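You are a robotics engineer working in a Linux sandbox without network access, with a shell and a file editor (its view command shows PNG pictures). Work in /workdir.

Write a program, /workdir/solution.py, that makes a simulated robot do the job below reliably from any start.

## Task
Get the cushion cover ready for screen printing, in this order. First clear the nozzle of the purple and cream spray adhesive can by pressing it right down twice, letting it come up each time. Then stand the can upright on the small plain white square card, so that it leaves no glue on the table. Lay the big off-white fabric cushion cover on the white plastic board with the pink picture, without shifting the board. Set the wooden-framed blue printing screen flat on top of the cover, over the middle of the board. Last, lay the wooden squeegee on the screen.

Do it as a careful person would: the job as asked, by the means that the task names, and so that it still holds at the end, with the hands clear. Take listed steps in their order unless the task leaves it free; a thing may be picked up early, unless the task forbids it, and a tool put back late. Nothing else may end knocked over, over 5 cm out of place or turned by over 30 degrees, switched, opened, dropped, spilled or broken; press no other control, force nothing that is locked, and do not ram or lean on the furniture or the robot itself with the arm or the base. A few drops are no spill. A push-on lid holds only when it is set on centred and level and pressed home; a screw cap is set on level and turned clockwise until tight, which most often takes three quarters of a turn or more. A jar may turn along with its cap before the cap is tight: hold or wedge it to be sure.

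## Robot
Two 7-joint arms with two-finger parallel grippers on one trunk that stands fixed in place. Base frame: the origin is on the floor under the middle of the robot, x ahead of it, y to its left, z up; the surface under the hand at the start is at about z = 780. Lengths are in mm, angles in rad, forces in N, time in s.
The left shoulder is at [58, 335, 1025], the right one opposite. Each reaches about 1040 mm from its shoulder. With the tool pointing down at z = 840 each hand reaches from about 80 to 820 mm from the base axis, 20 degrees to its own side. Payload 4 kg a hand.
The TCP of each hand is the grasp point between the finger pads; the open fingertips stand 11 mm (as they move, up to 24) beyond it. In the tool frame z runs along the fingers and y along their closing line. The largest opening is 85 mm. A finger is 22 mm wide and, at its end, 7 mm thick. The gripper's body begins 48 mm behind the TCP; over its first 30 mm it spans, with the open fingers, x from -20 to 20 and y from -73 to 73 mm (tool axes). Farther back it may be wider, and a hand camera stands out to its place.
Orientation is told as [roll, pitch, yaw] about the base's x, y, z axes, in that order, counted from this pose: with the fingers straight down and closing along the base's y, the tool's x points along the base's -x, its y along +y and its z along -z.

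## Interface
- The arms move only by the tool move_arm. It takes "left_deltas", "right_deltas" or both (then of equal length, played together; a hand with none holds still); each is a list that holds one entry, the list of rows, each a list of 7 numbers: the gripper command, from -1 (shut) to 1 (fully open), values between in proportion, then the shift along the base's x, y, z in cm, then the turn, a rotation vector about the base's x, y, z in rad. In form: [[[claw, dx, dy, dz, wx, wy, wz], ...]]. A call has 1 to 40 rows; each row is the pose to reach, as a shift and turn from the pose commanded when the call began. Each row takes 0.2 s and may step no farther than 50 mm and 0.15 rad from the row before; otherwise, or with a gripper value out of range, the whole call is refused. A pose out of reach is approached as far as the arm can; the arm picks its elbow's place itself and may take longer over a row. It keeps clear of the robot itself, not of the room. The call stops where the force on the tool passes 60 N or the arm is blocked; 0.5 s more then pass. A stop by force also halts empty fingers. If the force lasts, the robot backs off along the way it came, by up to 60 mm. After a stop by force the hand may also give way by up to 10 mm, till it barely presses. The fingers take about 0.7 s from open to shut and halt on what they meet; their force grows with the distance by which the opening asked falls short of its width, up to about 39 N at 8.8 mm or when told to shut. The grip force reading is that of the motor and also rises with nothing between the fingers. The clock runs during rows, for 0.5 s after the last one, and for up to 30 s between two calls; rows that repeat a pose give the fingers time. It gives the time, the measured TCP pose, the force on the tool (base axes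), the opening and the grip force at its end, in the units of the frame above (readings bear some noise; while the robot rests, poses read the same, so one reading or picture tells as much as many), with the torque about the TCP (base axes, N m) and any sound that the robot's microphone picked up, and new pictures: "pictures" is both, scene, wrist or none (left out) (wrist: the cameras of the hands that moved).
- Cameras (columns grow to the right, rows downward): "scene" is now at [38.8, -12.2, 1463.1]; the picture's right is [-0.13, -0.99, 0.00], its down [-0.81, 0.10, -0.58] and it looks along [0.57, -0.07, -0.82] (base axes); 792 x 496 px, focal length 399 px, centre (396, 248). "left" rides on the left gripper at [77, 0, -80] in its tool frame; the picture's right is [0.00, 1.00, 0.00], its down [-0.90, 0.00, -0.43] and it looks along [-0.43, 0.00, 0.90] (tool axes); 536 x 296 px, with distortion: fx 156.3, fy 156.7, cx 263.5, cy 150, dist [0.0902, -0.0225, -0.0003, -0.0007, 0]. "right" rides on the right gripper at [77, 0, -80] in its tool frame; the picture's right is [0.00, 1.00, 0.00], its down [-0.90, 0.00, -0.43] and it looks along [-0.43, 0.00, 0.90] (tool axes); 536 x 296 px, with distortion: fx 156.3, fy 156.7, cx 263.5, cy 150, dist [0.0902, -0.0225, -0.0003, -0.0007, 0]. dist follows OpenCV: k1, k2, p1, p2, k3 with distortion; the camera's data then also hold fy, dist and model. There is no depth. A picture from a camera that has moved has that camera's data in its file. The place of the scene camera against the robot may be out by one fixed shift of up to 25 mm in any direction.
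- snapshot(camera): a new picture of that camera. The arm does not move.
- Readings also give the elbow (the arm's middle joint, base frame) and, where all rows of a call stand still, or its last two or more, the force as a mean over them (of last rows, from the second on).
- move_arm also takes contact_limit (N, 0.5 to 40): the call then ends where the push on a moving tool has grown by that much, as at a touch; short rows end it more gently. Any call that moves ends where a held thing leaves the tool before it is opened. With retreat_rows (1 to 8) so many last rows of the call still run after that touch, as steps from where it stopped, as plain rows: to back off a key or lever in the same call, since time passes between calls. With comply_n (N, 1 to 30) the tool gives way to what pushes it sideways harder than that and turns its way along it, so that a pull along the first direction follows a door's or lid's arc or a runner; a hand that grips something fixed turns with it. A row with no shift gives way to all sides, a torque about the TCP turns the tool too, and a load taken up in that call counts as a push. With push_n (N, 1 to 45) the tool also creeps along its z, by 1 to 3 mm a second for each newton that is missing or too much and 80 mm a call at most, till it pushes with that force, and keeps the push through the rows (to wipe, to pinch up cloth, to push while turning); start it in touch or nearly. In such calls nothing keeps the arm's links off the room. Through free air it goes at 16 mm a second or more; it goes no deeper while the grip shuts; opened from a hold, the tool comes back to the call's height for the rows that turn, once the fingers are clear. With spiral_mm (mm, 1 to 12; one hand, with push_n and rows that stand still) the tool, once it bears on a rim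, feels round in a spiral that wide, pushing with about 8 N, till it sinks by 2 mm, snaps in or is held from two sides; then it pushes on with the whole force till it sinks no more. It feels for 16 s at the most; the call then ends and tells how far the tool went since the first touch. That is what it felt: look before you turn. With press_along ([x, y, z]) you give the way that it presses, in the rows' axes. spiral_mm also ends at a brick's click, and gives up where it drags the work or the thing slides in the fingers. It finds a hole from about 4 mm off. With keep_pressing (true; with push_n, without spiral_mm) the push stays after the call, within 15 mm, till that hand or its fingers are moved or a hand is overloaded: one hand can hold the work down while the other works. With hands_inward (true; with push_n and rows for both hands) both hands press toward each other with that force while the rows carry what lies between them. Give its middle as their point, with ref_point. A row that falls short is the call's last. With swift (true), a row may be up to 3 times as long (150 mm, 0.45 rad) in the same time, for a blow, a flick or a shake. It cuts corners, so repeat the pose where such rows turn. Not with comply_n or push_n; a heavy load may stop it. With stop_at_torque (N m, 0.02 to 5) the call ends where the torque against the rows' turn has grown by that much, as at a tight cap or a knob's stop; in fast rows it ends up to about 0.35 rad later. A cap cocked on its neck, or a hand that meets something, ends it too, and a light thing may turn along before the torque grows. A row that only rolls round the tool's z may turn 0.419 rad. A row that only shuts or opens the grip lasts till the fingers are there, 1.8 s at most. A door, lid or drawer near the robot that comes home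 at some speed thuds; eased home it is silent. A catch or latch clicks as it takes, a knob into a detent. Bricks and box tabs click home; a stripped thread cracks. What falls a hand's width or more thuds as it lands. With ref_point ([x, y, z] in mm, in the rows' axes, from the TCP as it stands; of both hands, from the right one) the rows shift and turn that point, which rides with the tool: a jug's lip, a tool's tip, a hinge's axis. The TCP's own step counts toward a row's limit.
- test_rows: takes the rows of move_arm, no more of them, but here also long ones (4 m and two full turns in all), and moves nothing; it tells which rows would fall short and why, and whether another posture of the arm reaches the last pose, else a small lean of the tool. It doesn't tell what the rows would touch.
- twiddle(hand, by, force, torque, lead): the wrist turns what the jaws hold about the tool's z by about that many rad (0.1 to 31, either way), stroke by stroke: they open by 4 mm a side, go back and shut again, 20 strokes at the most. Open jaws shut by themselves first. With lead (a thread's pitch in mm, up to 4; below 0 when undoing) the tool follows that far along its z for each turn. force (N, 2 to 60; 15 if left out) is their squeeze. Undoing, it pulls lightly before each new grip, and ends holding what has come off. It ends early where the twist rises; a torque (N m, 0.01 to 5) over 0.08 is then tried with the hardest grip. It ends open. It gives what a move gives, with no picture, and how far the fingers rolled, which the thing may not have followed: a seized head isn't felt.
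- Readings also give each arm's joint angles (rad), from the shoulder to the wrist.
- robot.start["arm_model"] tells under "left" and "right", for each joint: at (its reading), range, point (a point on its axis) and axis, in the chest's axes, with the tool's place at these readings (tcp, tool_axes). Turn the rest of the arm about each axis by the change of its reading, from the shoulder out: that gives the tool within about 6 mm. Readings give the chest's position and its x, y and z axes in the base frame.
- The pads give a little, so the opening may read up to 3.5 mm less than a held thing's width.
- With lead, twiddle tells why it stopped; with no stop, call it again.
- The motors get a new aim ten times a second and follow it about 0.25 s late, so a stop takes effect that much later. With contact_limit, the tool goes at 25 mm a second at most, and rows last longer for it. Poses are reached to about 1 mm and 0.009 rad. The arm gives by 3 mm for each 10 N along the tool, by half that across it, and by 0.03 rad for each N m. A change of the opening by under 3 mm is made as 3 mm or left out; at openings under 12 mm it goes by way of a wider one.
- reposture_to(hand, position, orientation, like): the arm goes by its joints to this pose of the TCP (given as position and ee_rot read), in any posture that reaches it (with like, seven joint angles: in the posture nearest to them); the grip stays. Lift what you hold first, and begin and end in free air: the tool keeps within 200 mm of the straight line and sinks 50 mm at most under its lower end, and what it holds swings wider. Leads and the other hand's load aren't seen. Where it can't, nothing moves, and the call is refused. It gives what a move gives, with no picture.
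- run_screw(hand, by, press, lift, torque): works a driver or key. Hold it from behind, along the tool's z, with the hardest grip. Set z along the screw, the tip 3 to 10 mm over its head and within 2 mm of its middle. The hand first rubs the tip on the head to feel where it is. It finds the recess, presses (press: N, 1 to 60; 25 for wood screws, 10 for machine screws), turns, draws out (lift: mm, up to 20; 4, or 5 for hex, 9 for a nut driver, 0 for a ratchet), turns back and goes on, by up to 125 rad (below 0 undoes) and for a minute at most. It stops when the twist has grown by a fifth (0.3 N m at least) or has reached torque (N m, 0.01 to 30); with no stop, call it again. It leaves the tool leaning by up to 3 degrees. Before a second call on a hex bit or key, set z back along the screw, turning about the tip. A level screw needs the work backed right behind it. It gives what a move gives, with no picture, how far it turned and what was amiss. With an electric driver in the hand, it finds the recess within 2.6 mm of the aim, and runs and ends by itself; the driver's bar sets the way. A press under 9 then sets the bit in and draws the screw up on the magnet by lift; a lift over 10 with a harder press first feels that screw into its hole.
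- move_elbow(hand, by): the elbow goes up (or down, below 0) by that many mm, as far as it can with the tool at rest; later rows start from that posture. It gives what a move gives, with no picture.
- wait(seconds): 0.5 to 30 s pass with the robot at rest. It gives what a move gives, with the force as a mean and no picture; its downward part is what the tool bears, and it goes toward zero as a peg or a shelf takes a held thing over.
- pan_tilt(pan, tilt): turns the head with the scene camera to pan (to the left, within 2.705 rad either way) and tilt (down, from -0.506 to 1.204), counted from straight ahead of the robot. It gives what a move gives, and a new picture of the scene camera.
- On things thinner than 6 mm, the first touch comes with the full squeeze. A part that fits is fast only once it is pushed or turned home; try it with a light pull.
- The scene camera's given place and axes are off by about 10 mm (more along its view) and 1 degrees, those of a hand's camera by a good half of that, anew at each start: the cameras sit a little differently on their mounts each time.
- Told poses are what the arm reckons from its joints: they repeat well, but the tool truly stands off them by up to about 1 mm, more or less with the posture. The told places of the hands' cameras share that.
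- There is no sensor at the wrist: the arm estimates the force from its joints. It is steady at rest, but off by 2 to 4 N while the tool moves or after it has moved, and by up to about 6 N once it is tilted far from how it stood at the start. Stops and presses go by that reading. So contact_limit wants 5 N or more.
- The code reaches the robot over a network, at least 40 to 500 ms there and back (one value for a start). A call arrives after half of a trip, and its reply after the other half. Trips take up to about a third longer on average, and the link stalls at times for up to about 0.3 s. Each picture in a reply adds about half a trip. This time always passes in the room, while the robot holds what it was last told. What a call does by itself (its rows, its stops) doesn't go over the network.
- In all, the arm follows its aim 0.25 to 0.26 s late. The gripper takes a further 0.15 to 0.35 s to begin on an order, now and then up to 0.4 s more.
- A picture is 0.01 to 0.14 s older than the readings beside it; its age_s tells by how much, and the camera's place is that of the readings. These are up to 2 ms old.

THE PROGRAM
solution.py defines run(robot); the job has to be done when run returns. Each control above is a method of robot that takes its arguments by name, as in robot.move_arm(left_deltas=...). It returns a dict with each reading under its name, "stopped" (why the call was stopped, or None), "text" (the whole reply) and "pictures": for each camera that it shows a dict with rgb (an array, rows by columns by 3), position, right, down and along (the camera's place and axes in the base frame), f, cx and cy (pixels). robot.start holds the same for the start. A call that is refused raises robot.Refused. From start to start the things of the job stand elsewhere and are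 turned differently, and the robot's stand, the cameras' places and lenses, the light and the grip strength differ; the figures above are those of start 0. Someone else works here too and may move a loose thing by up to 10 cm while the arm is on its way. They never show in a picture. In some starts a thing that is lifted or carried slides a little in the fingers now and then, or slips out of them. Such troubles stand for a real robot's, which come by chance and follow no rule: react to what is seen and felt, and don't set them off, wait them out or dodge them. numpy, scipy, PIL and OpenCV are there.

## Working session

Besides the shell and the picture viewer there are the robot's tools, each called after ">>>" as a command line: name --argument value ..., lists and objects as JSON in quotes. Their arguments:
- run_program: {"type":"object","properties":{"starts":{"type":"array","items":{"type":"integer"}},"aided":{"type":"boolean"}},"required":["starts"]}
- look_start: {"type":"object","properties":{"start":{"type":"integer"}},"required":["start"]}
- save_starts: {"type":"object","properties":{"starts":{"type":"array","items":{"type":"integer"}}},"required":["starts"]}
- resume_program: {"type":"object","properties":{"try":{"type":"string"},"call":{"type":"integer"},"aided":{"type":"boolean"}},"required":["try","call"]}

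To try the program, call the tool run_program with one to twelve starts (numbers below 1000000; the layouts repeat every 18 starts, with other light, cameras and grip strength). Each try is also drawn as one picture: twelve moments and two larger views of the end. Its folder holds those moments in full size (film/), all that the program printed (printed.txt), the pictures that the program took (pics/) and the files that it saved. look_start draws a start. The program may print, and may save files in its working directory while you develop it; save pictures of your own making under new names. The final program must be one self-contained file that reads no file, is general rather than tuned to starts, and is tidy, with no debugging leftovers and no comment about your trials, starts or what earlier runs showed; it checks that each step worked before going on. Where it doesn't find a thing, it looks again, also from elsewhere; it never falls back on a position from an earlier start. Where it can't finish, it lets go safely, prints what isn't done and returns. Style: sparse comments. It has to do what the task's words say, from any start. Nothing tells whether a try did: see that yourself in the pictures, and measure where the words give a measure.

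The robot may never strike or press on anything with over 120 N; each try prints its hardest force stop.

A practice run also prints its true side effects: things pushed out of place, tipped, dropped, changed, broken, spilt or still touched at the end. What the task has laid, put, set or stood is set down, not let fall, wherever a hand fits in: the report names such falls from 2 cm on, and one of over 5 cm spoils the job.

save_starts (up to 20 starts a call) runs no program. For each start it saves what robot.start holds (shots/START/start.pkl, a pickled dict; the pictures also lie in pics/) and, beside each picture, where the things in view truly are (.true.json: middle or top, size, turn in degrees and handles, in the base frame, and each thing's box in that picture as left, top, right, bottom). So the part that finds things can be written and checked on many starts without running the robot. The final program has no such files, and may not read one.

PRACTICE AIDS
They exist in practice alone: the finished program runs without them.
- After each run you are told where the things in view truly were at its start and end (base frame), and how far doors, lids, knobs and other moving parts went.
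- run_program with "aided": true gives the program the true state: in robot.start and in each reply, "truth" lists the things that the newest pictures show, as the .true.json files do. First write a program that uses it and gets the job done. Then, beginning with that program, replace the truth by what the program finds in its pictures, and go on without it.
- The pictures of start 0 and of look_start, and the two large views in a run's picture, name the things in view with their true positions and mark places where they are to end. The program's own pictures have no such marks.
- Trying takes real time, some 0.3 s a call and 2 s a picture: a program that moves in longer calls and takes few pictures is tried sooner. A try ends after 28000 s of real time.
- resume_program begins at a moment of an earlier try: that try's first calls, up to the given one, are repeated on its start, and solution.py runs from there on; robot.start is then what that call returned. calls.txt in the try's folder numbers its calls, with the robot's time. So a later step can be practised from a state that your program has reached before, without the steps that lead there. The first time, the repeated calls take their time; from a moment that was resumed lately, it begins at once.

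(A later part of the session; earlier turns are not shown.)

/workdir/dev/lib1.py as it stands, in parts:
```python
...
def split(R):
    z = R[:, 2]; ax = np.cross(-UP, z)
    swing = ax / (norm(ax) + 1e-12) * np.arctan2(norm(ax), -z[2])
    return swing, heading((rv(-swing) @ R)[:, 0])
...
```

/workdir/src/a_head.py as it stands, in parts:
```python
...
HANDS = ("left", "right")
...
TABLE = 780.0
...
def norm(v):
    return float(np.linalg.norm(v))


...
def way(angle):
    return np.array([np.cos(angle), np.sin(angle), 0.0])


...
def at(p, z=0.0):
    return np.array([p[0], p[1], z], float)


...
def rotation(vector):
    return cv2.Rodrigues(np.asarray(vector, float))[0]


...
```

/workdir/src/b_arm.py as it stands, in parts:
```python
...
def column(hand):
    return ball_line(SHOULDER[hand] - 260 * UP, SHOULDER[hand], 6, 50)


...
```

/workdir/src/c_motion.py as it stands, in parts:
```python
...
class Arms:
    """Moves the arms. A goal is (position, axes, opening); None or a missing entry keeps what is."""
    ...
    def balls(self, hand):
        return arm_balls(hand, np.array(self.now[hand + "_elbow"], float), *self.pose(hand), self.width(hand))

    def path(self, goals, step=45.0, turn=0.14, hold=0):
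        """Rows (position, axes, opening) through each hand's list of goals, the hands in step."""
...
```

View /workdir/view/a.png

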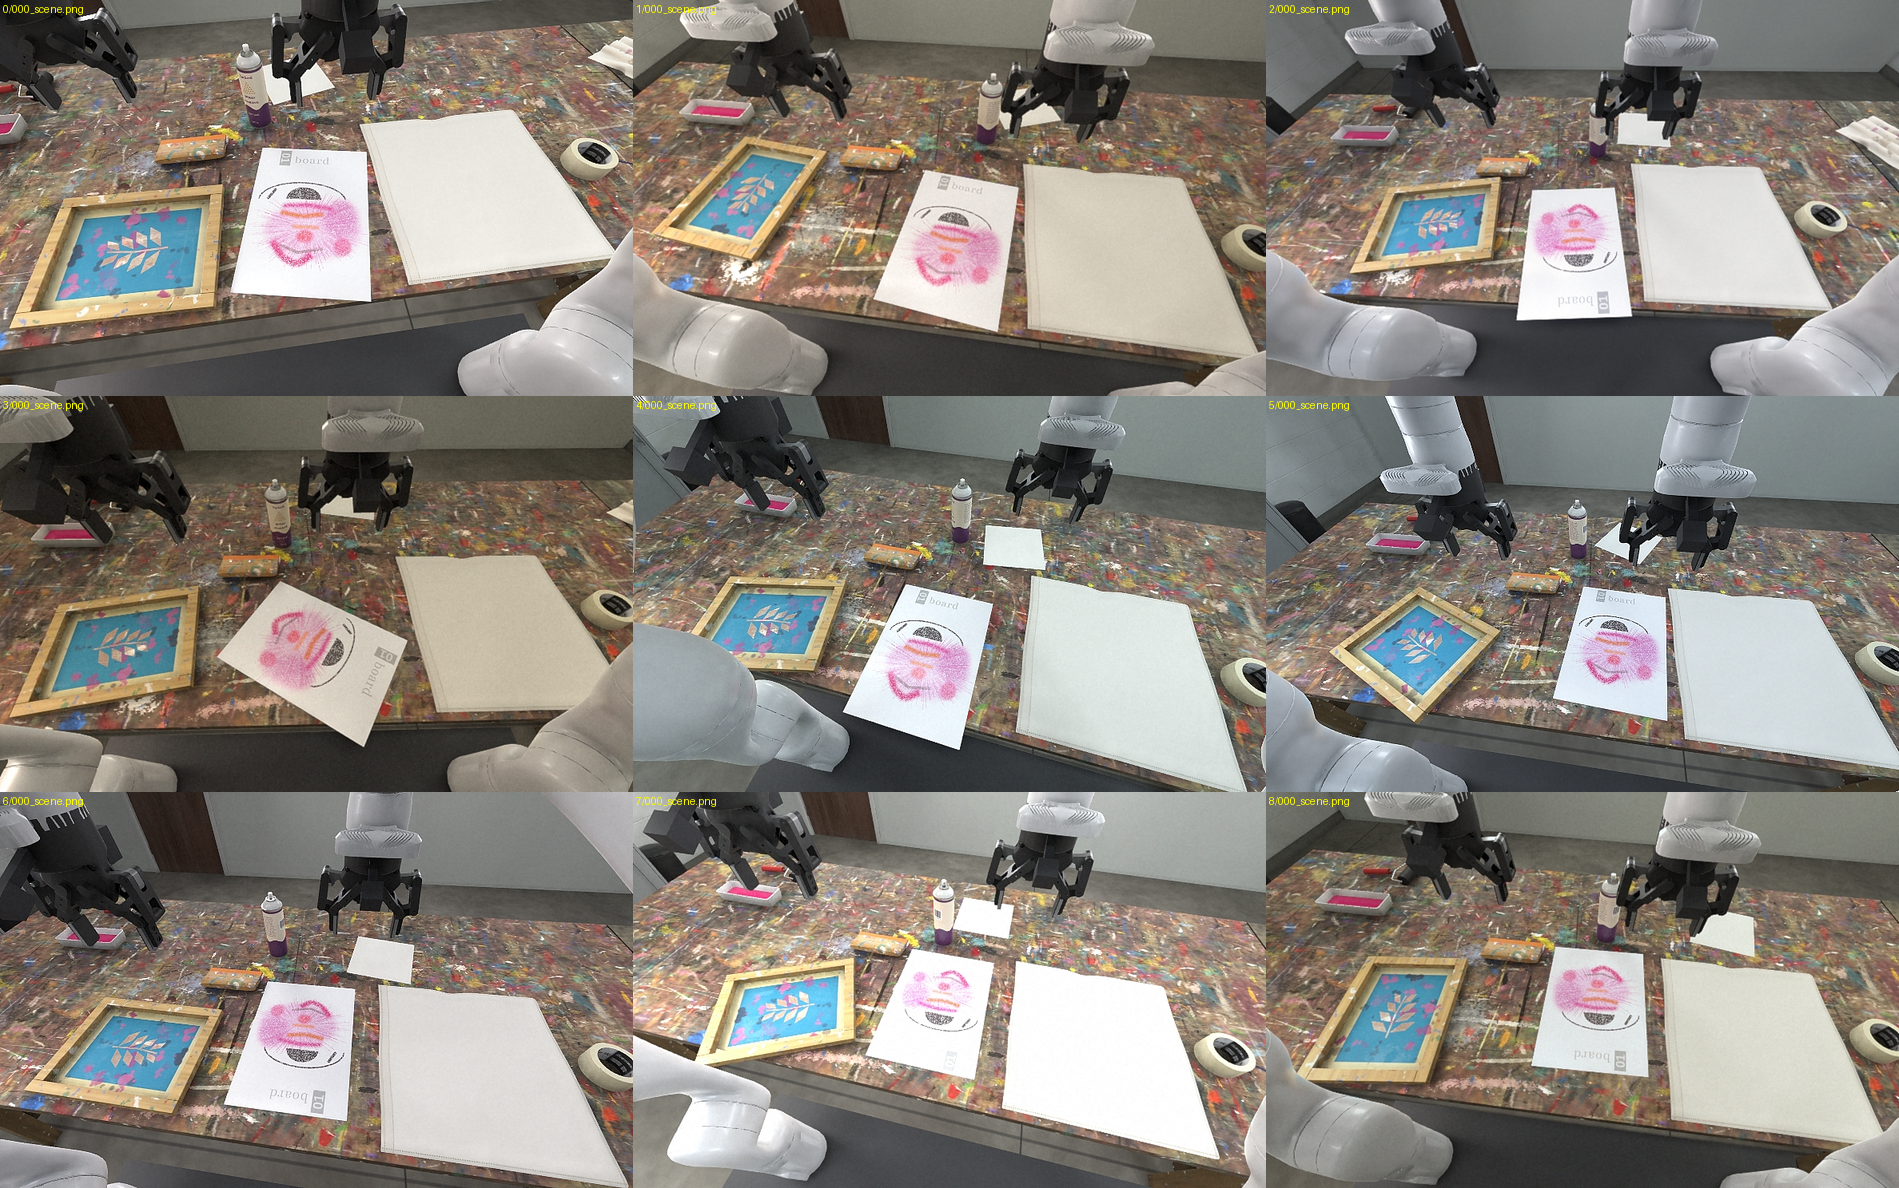

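View /workdir/view/b.png

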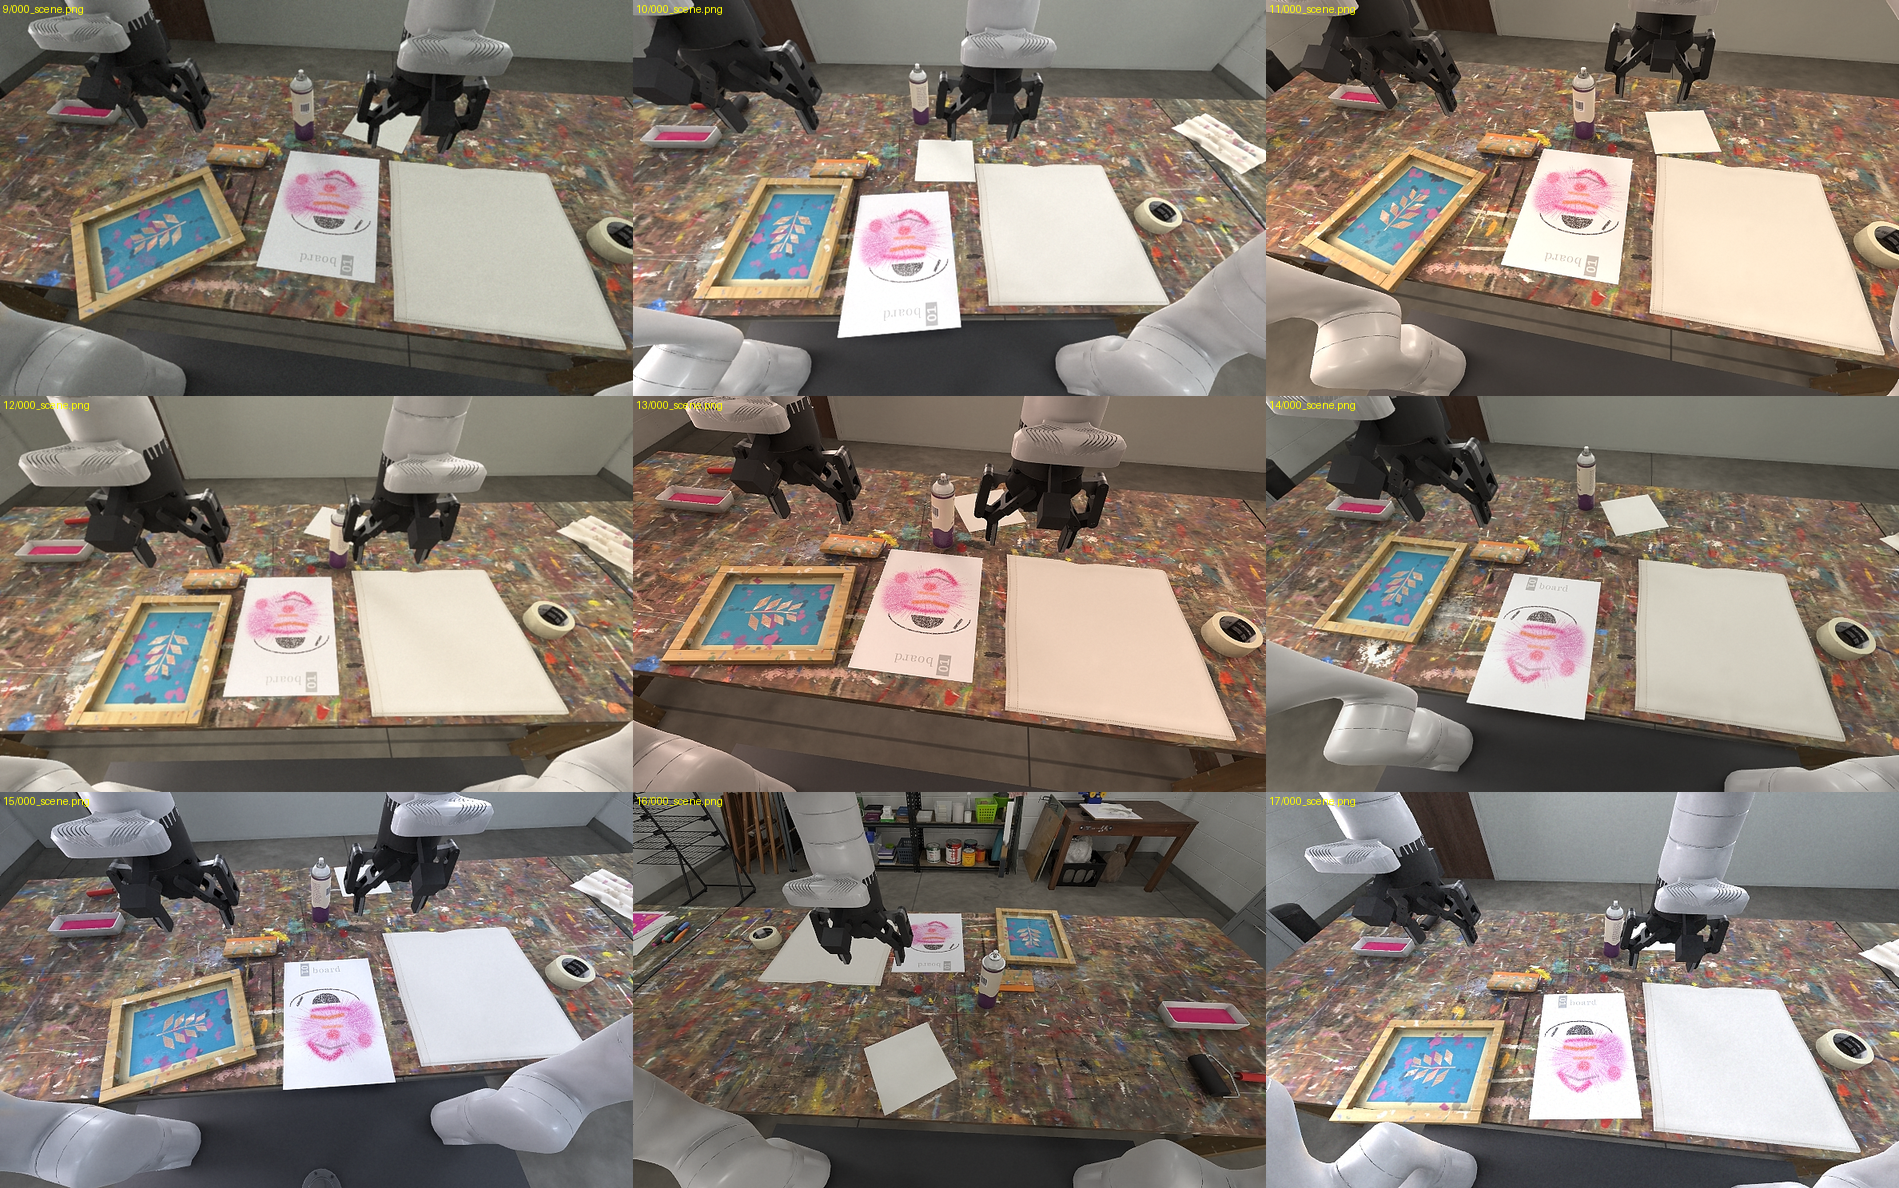

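```bash
cd /workdir && cat > dev/data.py <<'E'
import pickle, cv2, numpy as np
STARTS=[0,2,3,4,7,10,12,13,14,16]
def load(s, run='010'):
    out=[]
    for tag,now,pics,truth in pickle.load(open(f'/workdir/runs/{run}_start{s}/log.pkl','rb')):
        for c,p in pics.items():
            p=dict(p,rgb=cv2.imdecode(p['rgb'],1))
            out.append(dict(tag=tag,cam=c,pic=p,now=now,truth={t['name'].split()[-1]:t for t in truth}))
    return out
def sheet(ims,cols,out='/workdir/view/a.png',sc=1):
    ims=[cv2.resize(np.ascontiguousarray(i if i.ndim==3 else np.dstack([i]*3)).astype(np.uint8),None,fx=sc,fy=sc,interpolation=cv2.INTER_AREA if sc<1 else cv2.INTER_LINEAR) for i in ims]
    h=max(i.shape[0] for i in ims);w=max(i.shape[1] for i in ims)
    M=np.zeros((h*((len(ims)+cols-1)//cols),w*cols,3),np.uint8)
    for k,i in enumerate(ims): M[k//cols*h:k//cols*h+i.shape[0],k%cols*w:k%cols*w+i.shape[1]]=i
    cv2.imwrite(out,M[...,::-1])
E
python -c "
import sys; sys.path.insert(0,'dev')
from data import *
D=load(0)
print([(d['tag'],d['cam']) for d in D]); print({k:v for k,v in D[3]['pic'].items() if k!='rgb'})
ims=[]
for d in D[3:]:
    if d['cam']!='scene':
        i=d['pic']['rgb'].copy(); cv2.putText(i,d['tag']+' '+d['cam'],(5,15),0,.5,(255,255,0)); ims.append(i)
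sheet(ims[:20],4,sc=0.9)
"
```

```text
[('start', 'scene'), ('start', 'right'), ('start', 'left'), ('mid', 'left'), ('mid', 'right'), ('rest', 'scene'), ('rest', 'left'), ('rest', 'right'), ('standoff', 'scene'), ('standoff', 'left'), ('standoff', 'right'), ('over', 'scene'), ('over', 'left'), ('over', 'right'), ('again', 'right'), ('held', 'right'), ('lifted', 'right'), ('carried', 'scene'), ('carried', 'left'), ('carried', 'right'), ('placed', 'right'), ('rest2', 'scene'), ('rest2', 'left'), ('rest2', 'right'), ('hover_squeegee', 'scene'), ('hover_squeegee', 'left'), ('hover_squeegee', 'right'), ('lift_squeegee', 'left'), ('carry_squeegee', 'scene'), ('carry_squeegee', 'left'), ('carry_squeegee', 'right'), ('hover_screen', 'scene'), ('hover_screen', 'left'), ('hover_screen', 'right'), ('lift_screen', 'left'), ('carry_screen', 'scene'), ('carry_screen', 'left'), ('carry_screen', 'right')]
{'position': array([ 535.3,  272.2, 1193.4]), 'right': array([-0.9627, -0.2707, -0.0045]), 'down': array([-0.2635,  0.9328,  0.246 ]), 'along': array([-0.0624,  0.2379, -0.9693]), 'f': 156.3, 'cx': 263.5, 'cy': 150.0, 'fy': 156.7, 'dist': array([ 0.0902, -0.0225, -0.0003, -0.0007,  0.    ]), 'model': 'radial', 'age_s': 0.028}
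```

View /workdir/view/a.png

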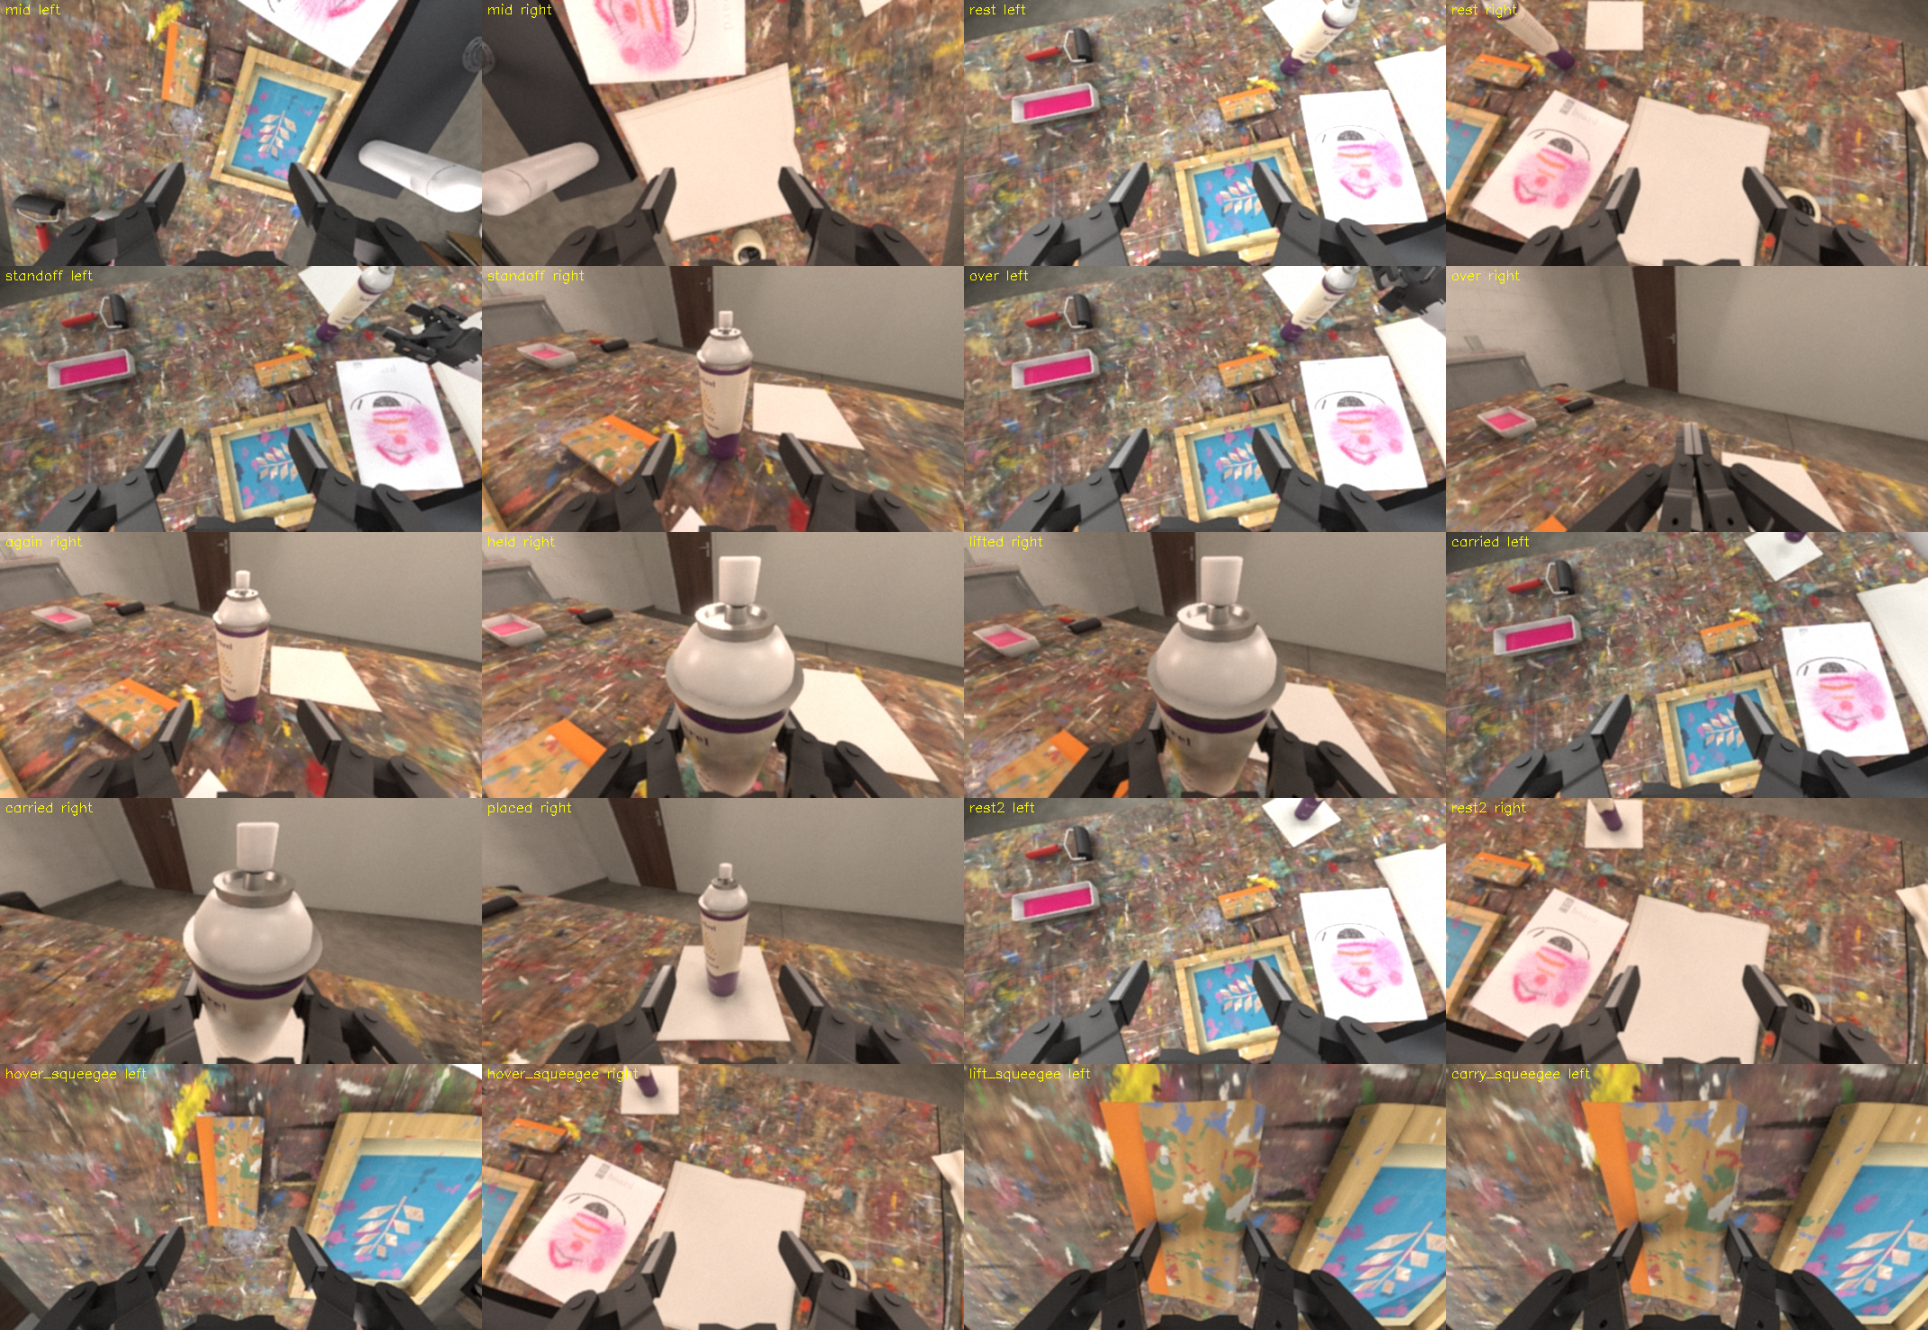

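```bash
cd /workdir && for s in 2 3 13 14 10; do echo == $s; cut -c1-200 runs/010_start$s/printed.txt | grep -v '^press\|^up\|^over\|^standoff' | head -22; done; python -c "
import sys; sys.path.insert(0,'dev')
from data import *
for s in STARTS:
    for d in load(s):
        if d['now'].get('stopped') and d['cam']!='scene' and d['tag'] not in('again',): print(s,d['tag'],d['cam'],d['now']['stopped'])
"
```

```text
== 2
at l [732.5  -6.  920.4] F [ 2.5 -1.3 -2.3] w 84.7  
held l [733.   -6.  920.8] F [ 1.3 -2.2 -3.2] w 64.2   ([733.0, -6.0, 888.0], 79.0, 0)
lifted l [732.9  -6.  963.4] F [ 1.7 -0.2 -6.2] w 64.2   ([733.0, -6.0, 931.0], 79.0, 0)
carried l [ 877.8 -193.1  955. ] F [ 3.2 -1.8 -4.4] w 64.2   ([878.0, -193.0, 921.0], 73.0, 0) ([887.0, -199.0, 781.0], -4.0, 0)
down l [ 879.1 -193.9  922.2] F [ 3.  -1.2  3.8] w 64.2  
([880.0, -194.0, 890.0], 73.0, 0) ([887.0, -199.0, 781.0], -4.0, 0)
squeegee l [632.7 343.9 820.4] F [-2.9 -0.3  2.9] w 39.5 stopped in row 3 (left hand):   ([640.0, 344.0, 791.0], 90.0, 81)
lift l [628.4 344.  852.1] F [-0.7 -2.  -3.2] w 32.7   ([657.0, 344.0, 820.0], 90.0, 80)
carry l [628.7 343.8 852.4] F [ 0.3 -1.6 -2.2] w 32.7   ([657.0, 344.0, 820.0], 90.0, 80)
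screen l [428.  327.  809.2] F [ 0.1 -1.5 -0.7] w 28.1   ([400.0, 500.0, 791.0], -171.0, 0)
lift l [427.5 326.6 859.3] F [-0.4 -0.7 -5.2] w 29.6   ([401.0, 499.0, 816.0], -171.0, 8)
carry l [427.6 328.1 859.1] F [-0.1 -0.4 -3.8] w 29.6   ([401.0, 500.0, 816.0], -171.0, 7)
Traceback (most recent call last):
  File "solution.py", line 407, in run
    if h == 'left': A.travel('right', np.array([600., -100, 1100]), tool(0.3, -0.9)); look('back', ['right'])
                    ~~~~~~~~^^^^^^^^^^^^^^^^^^^^^^^^^^^^^^^^^^^^^^^^^^^^^^^^^^^^^^^^
  File "solution.py", line 323, in travel
    raise Stuck("a pose is out of reach")
== 3
at r [749.9  94.2 920.4] F [ 1.5 -0.9  1.1] w 84.8  
held r [749.3  95.4 920.3] F [-0.  -0.7  2. ] w 64.9   ([751.0, 95.0, 889.0], -81.0, 0)
lifted r [750.1  94.5 966.6] F [ 0.4 -1.4  3.4] w 64.0   ([752.0, 95.0, 889.0], -86.0, 0)
carried r [ 983.2 -159.3  966.7] F [-0.  -0.2  4.6] w 64.0   ([985.0, -160.0, 889.0], -107.0, 0) ([1104.0, -230.0, 781.0], -24.0, 0)
down r [ 983.9 -159.1  966.8] F [ 1.5 -0.6  2.5] w 64.0 stopped in row 4 (right hand): 
([985.0, -160.0, 888.0], -107.0, 0) ([1104.0, -230.0, 781.0], -24.0, 0)
squeegee l [630.2 194.1 808.6] F [-0.5 -1.7  1.1] w 68.9   ([640.0, 194.0, 791.0], 90.0, 81)
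lift l [630.6 194.  856.9] F [-0.5 -1.  -1.7] w 68.9   ([642.0, 194.0, 840.0], 90.0, 82)
carry l [629.4 194.1 858.1] F [-0.2 -0.9 -1.9] w 68.9   ([641.0, 194.0, 841.0], 90.0, 83)
screen l [400.8 320.9 808.5] F [-1.2 -1.9  1.4] w 27.9   ([374.0, 494.0, 791.0], -171.0, 0)
lift l [402.1 320.8 859.5] F [-0.7  0.8 -2.8] w 29.6   ([376.0, 493.0, 817.0], -171.0, 8)
carry l [401.3 321.5 858.2] F [-0.8  0.1 -2.5] w 29.6   ([376.0, 494.0, 816.0], -171.0, 7)
Traceback (most recent call last):
  File "solution.py", line 407, in run
    if h == 'left': A.travel('right', np.array([600., -100, 1100]), tool(0.3, -0.9)); look('back', ['right'])
                    ~~~~~~~~^^^^^^^^^^^^^^^^^^^^^^^^^^^^^^^^^^^^^^^^^^^^^^^^^^^^^^^^
  File "solution.py", line 323, in travel
    raise Stuck("a pose is out of reach")
== 13
at l [802.9 120.8 919.6] F [-0.5  4.4 -1.8] w 84.7  
held l [803.  121.  920.5] F [-1.1  4.8 -2.3] w 64.4   ([803.0, 121.0, 888.0], 5.0, 0)
lifted l [803.2 121.2 964.3] F [-0.9  4.3 -6.9] w 64.4   ([803.0, 122.0, 932.0], 5.0, 0)
carried l [994.2  -5.2 922.9] F [-0.8  4.9 -4.1] w 64.4 stopped in row 13 (left hand):  ([993.0, -5.0, 891.0], 1.0, 2) ([1007.0, -10.0, 781.0], -156.0, 0)
down l [997.7  -7.2 921.5] F [-1.8  4.6 -2.8] w 64.4 stopped in row 2 (left hand):  
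([998.0, -7.0, 890.0], 1.0, 0) ([1007.0, -10.0, 781.0], -156.0, 0)
squeegee l [729.4 393.7 808.5] F [-0.8  1.6  0.5] w 68.7   ([740.0, 394.0, 791.0], 90.0, 81)
lift l [730.  394.1 857.1] F [ 0.6  1.1 -2.2] w 68.7   ([741.0, 395.0, 840.0], 90.0, 82)
carry l [730.3 393.7 858.4] F [ 0.2  2.  -1.9] w 67.9   ([742.0, 394.0, 839.0], 90.0, 86)
screen l [491.8 345.9 809.2] F [ 0.  -0.   0.1] w 28.1   ([467.0, 519.0, 791.0], -172.0, 0)
lift l [491.4 345.9 858.8] F [-0.3  1.2 -3.8] w 28.4   ([467.0, 520.0, 834.0], -172.0, 2)
carry l [491.6 345.5 859.2] F [-1.2  0.8 -4.5] w 28.4   ([465.0, 520.0, 833.0], -172.0, 2)
Traceback (most recent call last):
  File "solution.py", line 407, in run
    if h == 'left': A.travel('right', np.array([600., -100, 1100]), tool(0.3, -0.9)); look('back', ['right'])
                    ~~~~~~~~^^^^^^^^^^^^^^^^^^^^^^^^^^^^^^^^^^^^^^^^^^^^^^^^^^^^^^^^
  File "solution.py", line 323, in travel
    raise Stuck("a pose is out of reach")
== 14
at l [937.3 134.6 920.1] F [-0.1  2.2 -1.3] w 85.1  
held l [937.4 134.7 920.4] F [-0.6  2.9 -0.9] w 64.4   ([938.0, 134.0, 889.0], -154.0, 0)
lifted l [938.4 133.6 963.8] F [-1.   0.7 -6.2] w 64.4   ([939.0, 132.0, 932.0], -154.0, 1)
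carried l [909.8 -51.6 965.4] F [ 0.5  1.5 -4.7] w 64.4   ([910.0, -53.0, 934.0], -166.0, 0) ([919.0, -56.0, 781.0], -68.0, 0)
down l [910.6 -51.7 922.4] F [-2.3  2.3  2.4] w 64.0  
([911.0, -53.0, 890.0], -162.0, 0) ([919.0, -56.0, 781.0], -68.0, 0)
squeegee l [629.4 394.1 807.7] F [-0.3 -0.  -0. ] w 68.8   ([640.0, 394.0, 791.0], 90.0, 81)
lift l [630.3 394.7 858.2] F [-0.6 -0.9 -1.3] w 68.8   ([643.0, 394.0, 841.0], 90.0, 81)
carry l [630.1 393.7 857.9] F [-0.2  0.5 -2.8] w 68.8   ([642.0, 394.0, 841.0], 90.0, 81)
screen l [463.8 527.8 809.2] F [ 0.1  1.2 -0.1] w 27.9   ([464.0, 663.0, 791.0], 90.0, 0)
lift l [464.5 528.3 858.6] F [-0.6  0.1 -6. ] w 27.9   ([464.0, 664.0, 838.0], 90.0, 1)
carry l [463.6 427.8 859.5] F [-0.1  1.2  1.1] w 0.0 stopped in row 5 (left hand):   ([459.0, 619.0, 805.0], 89.0, 5)
Traceback (most recent call last):
  File "solution.py", line 407, in run
    if h == 'left': A.travel('right', np.array([600., -100, 1100]), tool(0.3, -0.9)); look('back', ['right'])
                    ~~~~~~~~^^^^^^^^^^^^^^^^^^^^^^^^^^^^^^^^^^^^^^^^^^^^^^^^^^^^^^^^
  File "solution.py", line 323, in travel
    raise Stuck("a pose is out of reach")
== 10
at l [919.3  75.  920.2] F [-1.7  0.5  0.2] w 85.3  
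held l [919.1  75.  920.6] F [-2.4 -0.1  0.9] w 64.4   ([920.0, 75.0, 889.0], 165.0, 0)
lifted l [920.5  75.  964. ] F [-1.2  0.7 -3.9] w 64.4   ([921.0, 75.0, 932.0], 166.0, 0)
carried l [689.6 -19.7 965.7] F [-0.3  0.8 -2.9] w 64.4   ([690.0, -20.0, 933.0], 152.0, 0) ([698.0, -25.0, 781.0], 0.0, 0)
down l [689.3 -20.8 922.2] F [-0.7 -0.1 -0.8] w 64.4 stopped in row 11 (left hand): 
([690.0, -21.0, 890.0], 153.0, 0) ([698.0, -25.0, 781.0], 0.0, 0)
squeegee l [633.5 344.  824.2] F [-2.8 -0.  18.6] w 32.3   ([640.0, 344.0, 791.0], 90.0, 81)
lift l [629.6 344.7 855.3] F [-0.1  0.  -1.2] w 32.3   ([659.0, 345.0, 823.0], 90.0, 84)
carry l [629.9 344.3 857.6] F [-0.  -0.8 -1.8] w 32.3   ([658.0, 345.0, 824.0], 90.0, 83)
screen l [421.3 296.2 809.2] F [-0.1 -1.4  0.9] w 28.0   ([419.0, 432.0, 791.0], 91.0, 0)
lift l [421.5 296.9 858.7] F [-0.6 -0.2 -4. ] w 28.0   ([418.0, 433.0, 837.0], 91.0, 1)
carry l [421.3 297.  858.7] F [-0.7  0.3 -3.7] w 28.0   ([417.0, 434.0, 838.0], 91.0, 1)
Traceback (most recent call last):
  File "solution.py", line 407, in run
    if h == 'left': A.travel('right', np.array([600., -100, 1100]), tool(0.3, -0.9)); look('back', ['right'])
                    ~~~~~~~~^^^^^^^^^^^^^^^^^^^^^^^^^^^^^^^^^^^^^^^^^^^^^^^^^^^^^^^^
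  File "solution.py", line 323, in travel
    raise Stuck("a pose is out of reach")
13 carried left stopped in row 13 (left hand): the arm was blocked; the commanded pose is now the measured one
13 carried right stopped in row 13 (left hand): the arm was blocked; the commanded pose is now the measured one
14 carry_screen left stopped in row 5 (left hand): the held thing left the tool; the commanded pose is now the measured one
14 carry_screen right stopped in row 5 (left hand): the held thing left the tool; the commanded pose is now the measured one
```

```bash
cd /workdir && python -c "
import sys; sys.path.insert(0,'dev')
from data import *
for s in STARTS[:-1]:
    D=load(s); h=[d['cam'] for d in D if d['tag']=='held'][0]
    for d in D:
        if d['cam']==h and d['tag'] in('standoff','over','held','carried','placed'): print(s,h[0],d['tag'],d['now'][h+'_joint angles'],d['now'][h+'_elbow'])
"
```

```text
0 r standoff [0.478, 0.834, -0.005, 1.995, 0.012, -1.037, 0.002] [339.1, -191.1, 1306.9]
0 r over [0.48, 0.873, -0.014, 1.651, -0.003, -0.953, 0.007] [347.9, -185.7, 1295.0]
0 r held [0.469, 0.993, -0.026, 1.593, -0.002, -0.794, 0.024] [376.9, -175.0, 1255.0]
0 r carried [0.286, 1.14, 0.012, 0.984, 0.023, -0.328, -0.038] [427.9, -226.9, 1200.1]
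0 r placed [0.281, 0.944, 0.005, 1.517, 0.024, -0.668, -0.019] [389.0, -240.9, 1271.9]
2 l standoff [0.452, 0.796, -0.007, 2.218, 0.01, -1.225, 0.009] [332.9, 204.1, 1319.0]
2 l over [0.443, 0.789, -0.019, 1.901, 0.012, -1.121, 0.003] [332.0, 206.9, 1321.2]
2 l held [0.44, 0.916, -0.031, 1.845, -0.003, -0.963, 0.026] [364.0, 193.0, 1281.2]
2 l carried [0.55, 1.206, -0.045, 0.86, -0.021, -0.267, 0.056] [398.1, 129.0, 1175.1]
2 l placed [0.532, 0.979, -0.061, 1.428, -0.014, -0.614, 0.059] [363.0, 157.9, 1259.8]
3 r standoff [0.538, 0.826, -0.014, 2.026, 0.007, -1.056, 0.01] [327.8, -175.9, 1309.9]
3 r over [0.532, 0.859, -0.024, 1.686, 0.007, -0.974, 0.01] [336.9, -172.9, 1300.1]
3 r held [0.531, 0.981, -0.033, 1.632, -0.005, -0.82, 0.038] [364.0, -158.0, 1258.9]
3 r carried [0.183, 1.112, 0.017, 1.056, 0.056, -0.377, -0.07] [432.0, -267.0, 1211.0]
3 r placed [0.206, 0.925, 0.042, 1.564, 0.012, -0.695, -0.038] [390.0, -266.1, 1277.9]
4 r standoff [0.592, 0.916, -0.024, 1.709, 0.009, -0.831, 0.016] [340.0, -149.1, 1281.1]
4 r over [0.606, 0.998, -0.007, 1.314, 0.01, -0.744, -0.002] [354.1, -133.0, 1252.8]
4 r held [0.6, 1.11, -0.019, 1.25, -0.005, -0.564, 0.017] [374.2, -121.0, 1211.9]
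4 r carried [0.424, 0.876, 0.033, 1.672, 0.017, -0.754, -0.033] [357.0, -202.1, 1294.1]
4 r placed [0.412, 0.771, 0.017, 2.061, 0.016, -1.044, -0.023] [331.0, -217.0, 1326.9]
7 r standoff [0.609, 0.887, -0.019, 1.81, 0.003, -0.908, 0.012] [331.1, -147.9, 1291.0]
7 r over [0.607, 0.948, -0.024, 1.438, 0.007, -0.812, 0.019] [344.0, -139.0, 1270.1]
7 r held [0.611, 1.063, -0.021, 1.377, -0.002, -0.627, 0.021] [364.0, -124.1, 1230.0]
7 r carried [0.408, 1.145, 0.002, 0.97, 0.023, -0.298, -0.028] [413.9, -182.9, 1199.1]
7 r placed [0.4, 0.944, -0.003, 1.506, 0.023, -0.653, -0.017] [375.8, -202.0, 1272.1]
10 l standoff [0.278, 0.913, -0.014, 1.726, -0.003, -0.848, 0.012] [381.0, 244.0, 1282.1]
10 l over [0.271, 0.993, -0.019, 1.328, 0.023, -0.75, 0.002] [401.0, 241.1, 1254.9]
10 l held [0.276, 1.105, -0.012, 1.269, 0.023, -0.583, -0.005] [423.1, 233.0, 1214.1]
10 l carried [0.438, 0.785, -0.089, 1.96, 0.0, -0.949, 0.065] [331.1, 209.1, 1323.1]
10 l placed [0.428, 0.728, -0.098, 2.323, -0.005, -1.258, 0.068] [317.0, 219.0, 1338.9]
12 r standoff [0.321, 0.796, -0.007, 2.236, 0.003, -1.243, 0.005] [347.1, -239.8, 1319.1]
12 r over [0.318, 0.777, -0.012, 1.911, 0.005, -1.11, 0.005] [342.1, -242.9, 1324.9]
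12 r held [0.304, 0.913, -0.024, 1.861, 0.019, -0.979, 0.01] [379.1, -234.7, 1282.1]
12 r carried [0.241, 1.189, 0.007, 0.885, 0.021, -0.278, -0.023] [440.0, -242.1, 1182.1]
12 r placed [0.237, 0.967, -0.002, 1.449, 0.01, -0.63, -0.009] [397.9, -253.9, 1264.0]
13 l standoff [0.258, 0.801, -0.012, 2.155, 0.01, -1.164, 0.009] [354.1, 258.2, 1317.9]
13 l over [0.257, 0.812, -0.016, 1.827, 0.012, -1.072, 0.007] [356.1, 258.0, 1315.0]
13 l held [0.257, 0.937, -0.023, 1.775, 0.003, -0.92, 0.016] [389.0, 249.1, 1273.9]
13 l carried [0.335, 1.314, -0.024, 0.681, -0.007, -0.164, 0.033] [446.1, 200.9, 1131.9]
13 l placed [0.318, 1.019, -0.044, 1.325, -0.005, -0.559, 0.04] [402.0, 223.1, 1244.9]
14 l standoff [0.215, 0.916, -0.005, 1.712, -0.002, -0.838, 0.009] [387.0, 264.1, 1280.7]
14 l over [0.206, 0.993, -0.012, 1.323, 0.019, -0.742, -0.007] [405.9, 263.0, 1255.0]
14 l held [0.211, 1.107, -0.009, 1.255, 0.003, -0.565, 0.007] [429.0, 256.1, 1212.9]
14 l carried [0.401, 1.096, -0.038, 1.096, -0.01, -0.394, 0.047] [406.0, 189.1, 1217.1]
14 l placed [0.386, 0.918, -0.054, 1.588, -0.007, -0.714, 0.049] [372.2, 209.1, 1281.0]
```

```bash
cd /workdir && python -c "
import sys; sys.path.insert(0,'dev')
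from data import *
for s in STARTS[:-1]:
    D=load(s); h=[d['cam'] for d in D if d['tag']=='held'][0]
    print(s,h,[ (d['truth']['can']['centre'][2] if 'can' in d['truth'] else None) for d in D if d['tag']=='carried'], [d['now'][h+'_position'] for d in D if d['tag']=='carried'][0], [d['now'][h+'_wrist_torque'] for d in D if d['tag']=='carried'][0])
"; grep -n . runs/010_start13/calls.txt | sed -n 30,42p | cut -c1-400; grep -n . runs/010_start2/calls.txt | sed -n 30,42p | cut -c1-400
```

```text
0 right [934.0, 934.0, 934.0] [973.2, -63.1, 965.6] [-0.13, -0.29, 0.03]
2 left [922.0, 922.0, 921.0] [877.8, -193.1, 955.0] [-0.15, 0.01, 0.08]
3 right [889.0, 889.0, 889.0] [983.2, -159.3, 966.7] [0.19, 0.6, 0.51]
4 right [934.0, 934.0, 934.0] [795.9, -12.9, 965.6] [-0.07, 0.37, -0.29]
7 right [933.0, 933.0, 933.0] [933.0, 50.7, 960.8] [-0.14, 0.52, -0.15]
10 left [933.0, 933.0, 933.0] [689.6, -19.7, 965.7] [0.08, 0.21, -0.07]
12 right [930.0, 930.0, 929.0] [999.8, -99.7, 961.3] [0.17, -0.76, 0.14]
13 left [891.0, 891.0, 891.0] [994.2, -5.2, 922.9] [-0.43, -0.44, -0.48]
14 left [934.0, 934.0, 934.0] [909.8, -51.6, 965.4] [0.08, -0.31, -0.23]
30:30 50.0 s move_arm
31:31 50.2 s snapshot
32:32 50.6 s snapshot
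33:33 50.9 s snapshot
34:34 52.5 s move_arm
35:35 54.4 s move_arm
36:36 56.1 s move_arm
37:37 56.4 s snapshot
38:38 61.9 s reposture_to
39:39 62.1 s snapshot
40:40 62.5 s snapshot
41:41 62.8 s snapshot
42:42 71.0 s reposture_to
30:30 58.4 s move_arm
31:31 58.9 s snapshot
32:32 59.6 s snapshot
33:33 60.3 s snapshot
34:34 63.6 s move_arm
35:35 66.6 s move_arm
36:36 68.6 s move_arm
37:37 69.0 s snapshot
38:38 75.1 s reposture_to
39:39 75.5 s snapshot
40:40 76.2 s snapshot
41:41 76.9 s snapshot
42:42 85.6 s reposture_to
```

```bash
cd /workdir && cat > src/d_view.py <<'E'

# ---------------------------------------------------------------- pictures

def ramp(x, low, high):
    return np.clip((x - low) / (high - low), 0, 1).astype(np.float32)


def grid(centre, half, pitch, z, yaw=0.0):
    """Points of a level patch; the first index runs along `yaw`."""
    u, v = (np.arange(-int(h / pitch), int(h / pitch) + 1) * pitch for h in np.broadcast_to(half, 2))
    return at(centre, z) + u[:, None, None] * way(yaw) + v[None, :, None] * way(yaw + np.pi / 2)


def outline(centre, yaw, size):
    """The four corners of a rectangle, counterclockwise."""
    return np.array([at(centre) + i * size[0] / 2 * way(yaw) + j * size[1] / 2 * way(yaw + np.pi / 2)
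                     for i, j in ((1, 1), (-1, 1), (-1, -1), (1, -1))])


class Lens:
    """What is learnt about a camera: how it sits on its mount and how it shows white."""

    def __init__(self, name):
        self.name, self.error, self.white = name, np.zeros(6), None


class View:
    def __init__(self, lens, picture, robot):
        self.lens, self.rgb = lens, np.asarray(picture["rgb"], np.float32)
        self.told = np.array(picture["position"], float), np.array([picture[k] for k in ("right", "down", "along")]).T
        self.K = np.array([[picture["f"], 0, picture["cx"]], [0, picture.get("fy", picture["f"]), picture["cy"]], [0, 0, 1]])
        self.dist = np.array(picture.get("dist", np.zeros(5)), float)
        self.free = np.ones(self.rgb.shape[:2], np.float32)
        self.hide(robot)
        self.layers = {}

    def pose(self, error=None):
        error = self.lens.error if error is None else error
        return self.told[0] + self.told[1] @ error[:3], self.told[1] @ rotation(error[3:] / 1000)

    def rays(self, pixels):
        flat = cv2.undistortPoints(np.asarray(pixels, float).reshape(-1, 1, 2), self.K, self.dist)[:, 0]
        return np.column_stack([flat, np.ones(len(flat))])

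    def land(self, rays, z=TABLE, error=None):
        origin, axes = self.pose(error)
        d = rays @ axes.T
        return origin + d * (z - origin[2]) / d[:, 2:]

    def project(self, points):
        origin, axes = self.pose()
        c = ((points - origin) @ axes).astype(np.float32)
        x, y = (c[..., k] / np.maximum(c[..., 2], 1) for k in (0, 1))
        r2 = x * x + y * y
        bend = 1 + np.minimum(r2, 3.6) * (self.dist[0] + self.dist[1] * np.minimum(r2, 3.6))
        return np.stack([self.K[0, 0] * x * bend + self.K[0, 2], self.K[1, 1] * y * bend + self.K[1, 2]], -1)

    def hide(self, balls):
        """Marks the pixels that show these spheres as of no use."""
        h, w = self.free.shape
        origin, axes = self.pose()
        rays = self.rays(np.mgrid[2:w:4, 2:h:4].T)
        rays = rays / np.linalg.norm(rays, axis=1, keepdims=True) @ axes.T
        far = np.linalg.norm(balls[:, :3] - origin, axis=1)
        seen = far > balls[:, 3] + 30
        depth = rays @ (balls[seen, :3] - origin).T
        hit = ((depth > 0) & (far[seen] ** 2 - depth ** 2 < balls[seen, 3] ** 2)).any(1)
        hit = cv2.dilate(hit.reshape(h // 4, w // 4).astype(np.uint8), np.ones((3, 3)))
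        self.free *= 1 - cv2.resize(hit, (w, h), interpolation=cv2.INTER_NEAREST)

    def sample(self, image, points):
        """The image's values at the points, and a weight that tells how well each is seen."""
        pixels = np.clip(self.project(points), -9999, 9999).astype(np.float32)
        flat = pixels.reshape(-1, pixels.shape[-2], 2)
        values = cv2.remap(image, flat, None, cv2.INTER_LINEAR, borderMode=cv2.BORDER_REPLICATE)
        weight = cv2.remap(self.free, flat, None, cv2.INTER_LINEAR)
        origin, axes = self.pose()
        sharp = np.minimum(self.K[0, 0] / np.maximum((points - origin) @ axes[:, 2], 1), 1.0)
        shape = points.shape[:-1]
        return values.reshape(shape + image.shape[2:]), (weight.reshape(shape) > 0.99) * sharp.astype(np.float32) ** 2


def calibrate(views):
    """Finds the cameras' mounting errors from the table's pattern, which all views must show alike."""
    lenses = list(dict.fromkeys(view.lens for view in views))
    spread = np.concatenate([[15, 15, 20, 15, 15, 15] if lens.name == "scene" else [6, 6, 7, 9, 9, 9] for lens in lenses])
    for pitch, search in ((5.0, 14), (3.0, 5), (2.5, 3)):
        plane = grid((680, 0), (520, 900), pitch, TABLE)
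        maps = []
        for view in views:
            image, weight = view.sample(view.rgb, plane)
            maps.append((cv2.GaussianBlur(image, (0, 0), 0.8) - cv2.GaussianBlur(image, (0, 0), 4), weight > 0.02))
        pairs = []
        for a, b in itertools.combinations(range(len(views)), 2):
            found = np.array(list(matches(maps[a], maps[b], search)))
            if len(found):
                ends = (plane[0, 0] + np.column_stack([found[:, k:k + 2] * pitch, 0 * found[:, 0]]) for k in (0, 2))
                pairs.append([(views[k], views[k].rays(views[k].project(p))) for k, p in zip((a, b), ends)])

        def misfit(x):
            errors = dict(zip(lenses, x.reshape(-1, 6)))
            spots = [[view.land(rays, TABLE, errors[view.lens])[:, :2] for view, rays in pair] for pair in pairs]
            return np.concatenate([(a - b).ravel() / (pitch / 3) for a, b in spots] + [x / spread])

        x = np.concatenate([lens.error for lens in lenses])
        for loss in ("soft_l1", "cauchy"):
            x = least_squares(misfit, x, loss=loss, x_scale=spread, max_nfev=20).x
        for lens, error in zip(lenses, x.reshape(-1, 6)):
            lens.error = error
    return int((np.abs(misfit(x)) < 2).sum() // 2)


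def matches(a, b, search, half=13):
    """Yields row and column in a, then in b, of the patches that two maps share."""
    wide = half + search
    both = cv2.erode((a[1] & b[1]).astype(np.uint8), np.ones((2 * half + 1,) * 2))
    for i in range(wide, both.shape[0] - wide, 2 * half):
        for j in range(wide, both.shape[1] - wide, 2 * half):
            if both[i, j]:
                patch = a[0][i - half:i + half + 1, j - half:j + half + 1]
                fit = cv2.matchTemplate(b[0][i - wide:i + wide + 1, j - wide:j + wide + 1], patch, cv2.TM_CCOEFF_NORMED)
                r, c = np.unravel_index(fit.argmax(), fit.shape)
                if fit[r, c] > 0.55 and 0 < r < 2 * search and 0 < c < 2 * search:
                    bends = [2 * fit[r, c] - fit[r - k, c - m] - fit[r + k, c + m] for k, m in ((1, 0), (0, 1), (1, 1), (1, -1))]
                    if min(bends) > 0.04:
                        yield (i, j, i + r - search + (fit[r + 1, c] - fit[r - 1, c]) / (2 * bends[0]),
                               j + c - search + (fit[r, c + 1] - fit[r, c - 1]) / (2 * bends[1]))
E
cat > dev/env.py <<'E'
import sys,glob,time
sys.path.insert(0,'/workdir/dev')
from data import *
for f in sorted(glob.glob('/workdir/src/[a-e]_*.py')): exec(compile(open(f).read(),f,'exec'))
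np.set_printoptions(precision=1, suppress=True, linewidth=200)
class Fake:
    def __init__(s,now): s.start=now
def robot_balls(now):
    A=Arms(Fake(now)); return np.vstack([A.balls(h) for h in HANDS]+[column(h) for h in HANDS])
def views_of(D,L,tags):
    return [View(L[d['cam']],d['pic'],robot_balls(d['now'])) for d in D if d['tag'] in tags]
def lenses(): return {c:Lens(c) for c in ('scene','left','right')}
E
cat > dev/v1.py <<'E'
exec(open('/workdir/dev/env.py').read())
D=load(0); L=lenses()
V=views_of(D,L,('start','mid','rest','standoff','over'))
sheet([v.rgb*(0.4+0.6*v.free[...,None])+np.array([90,0,0])*(1-v.free[...,None]) for v in V[:12]],3,sc=0.8)
E
python dev/v1.py
```

```text
(no output)
```

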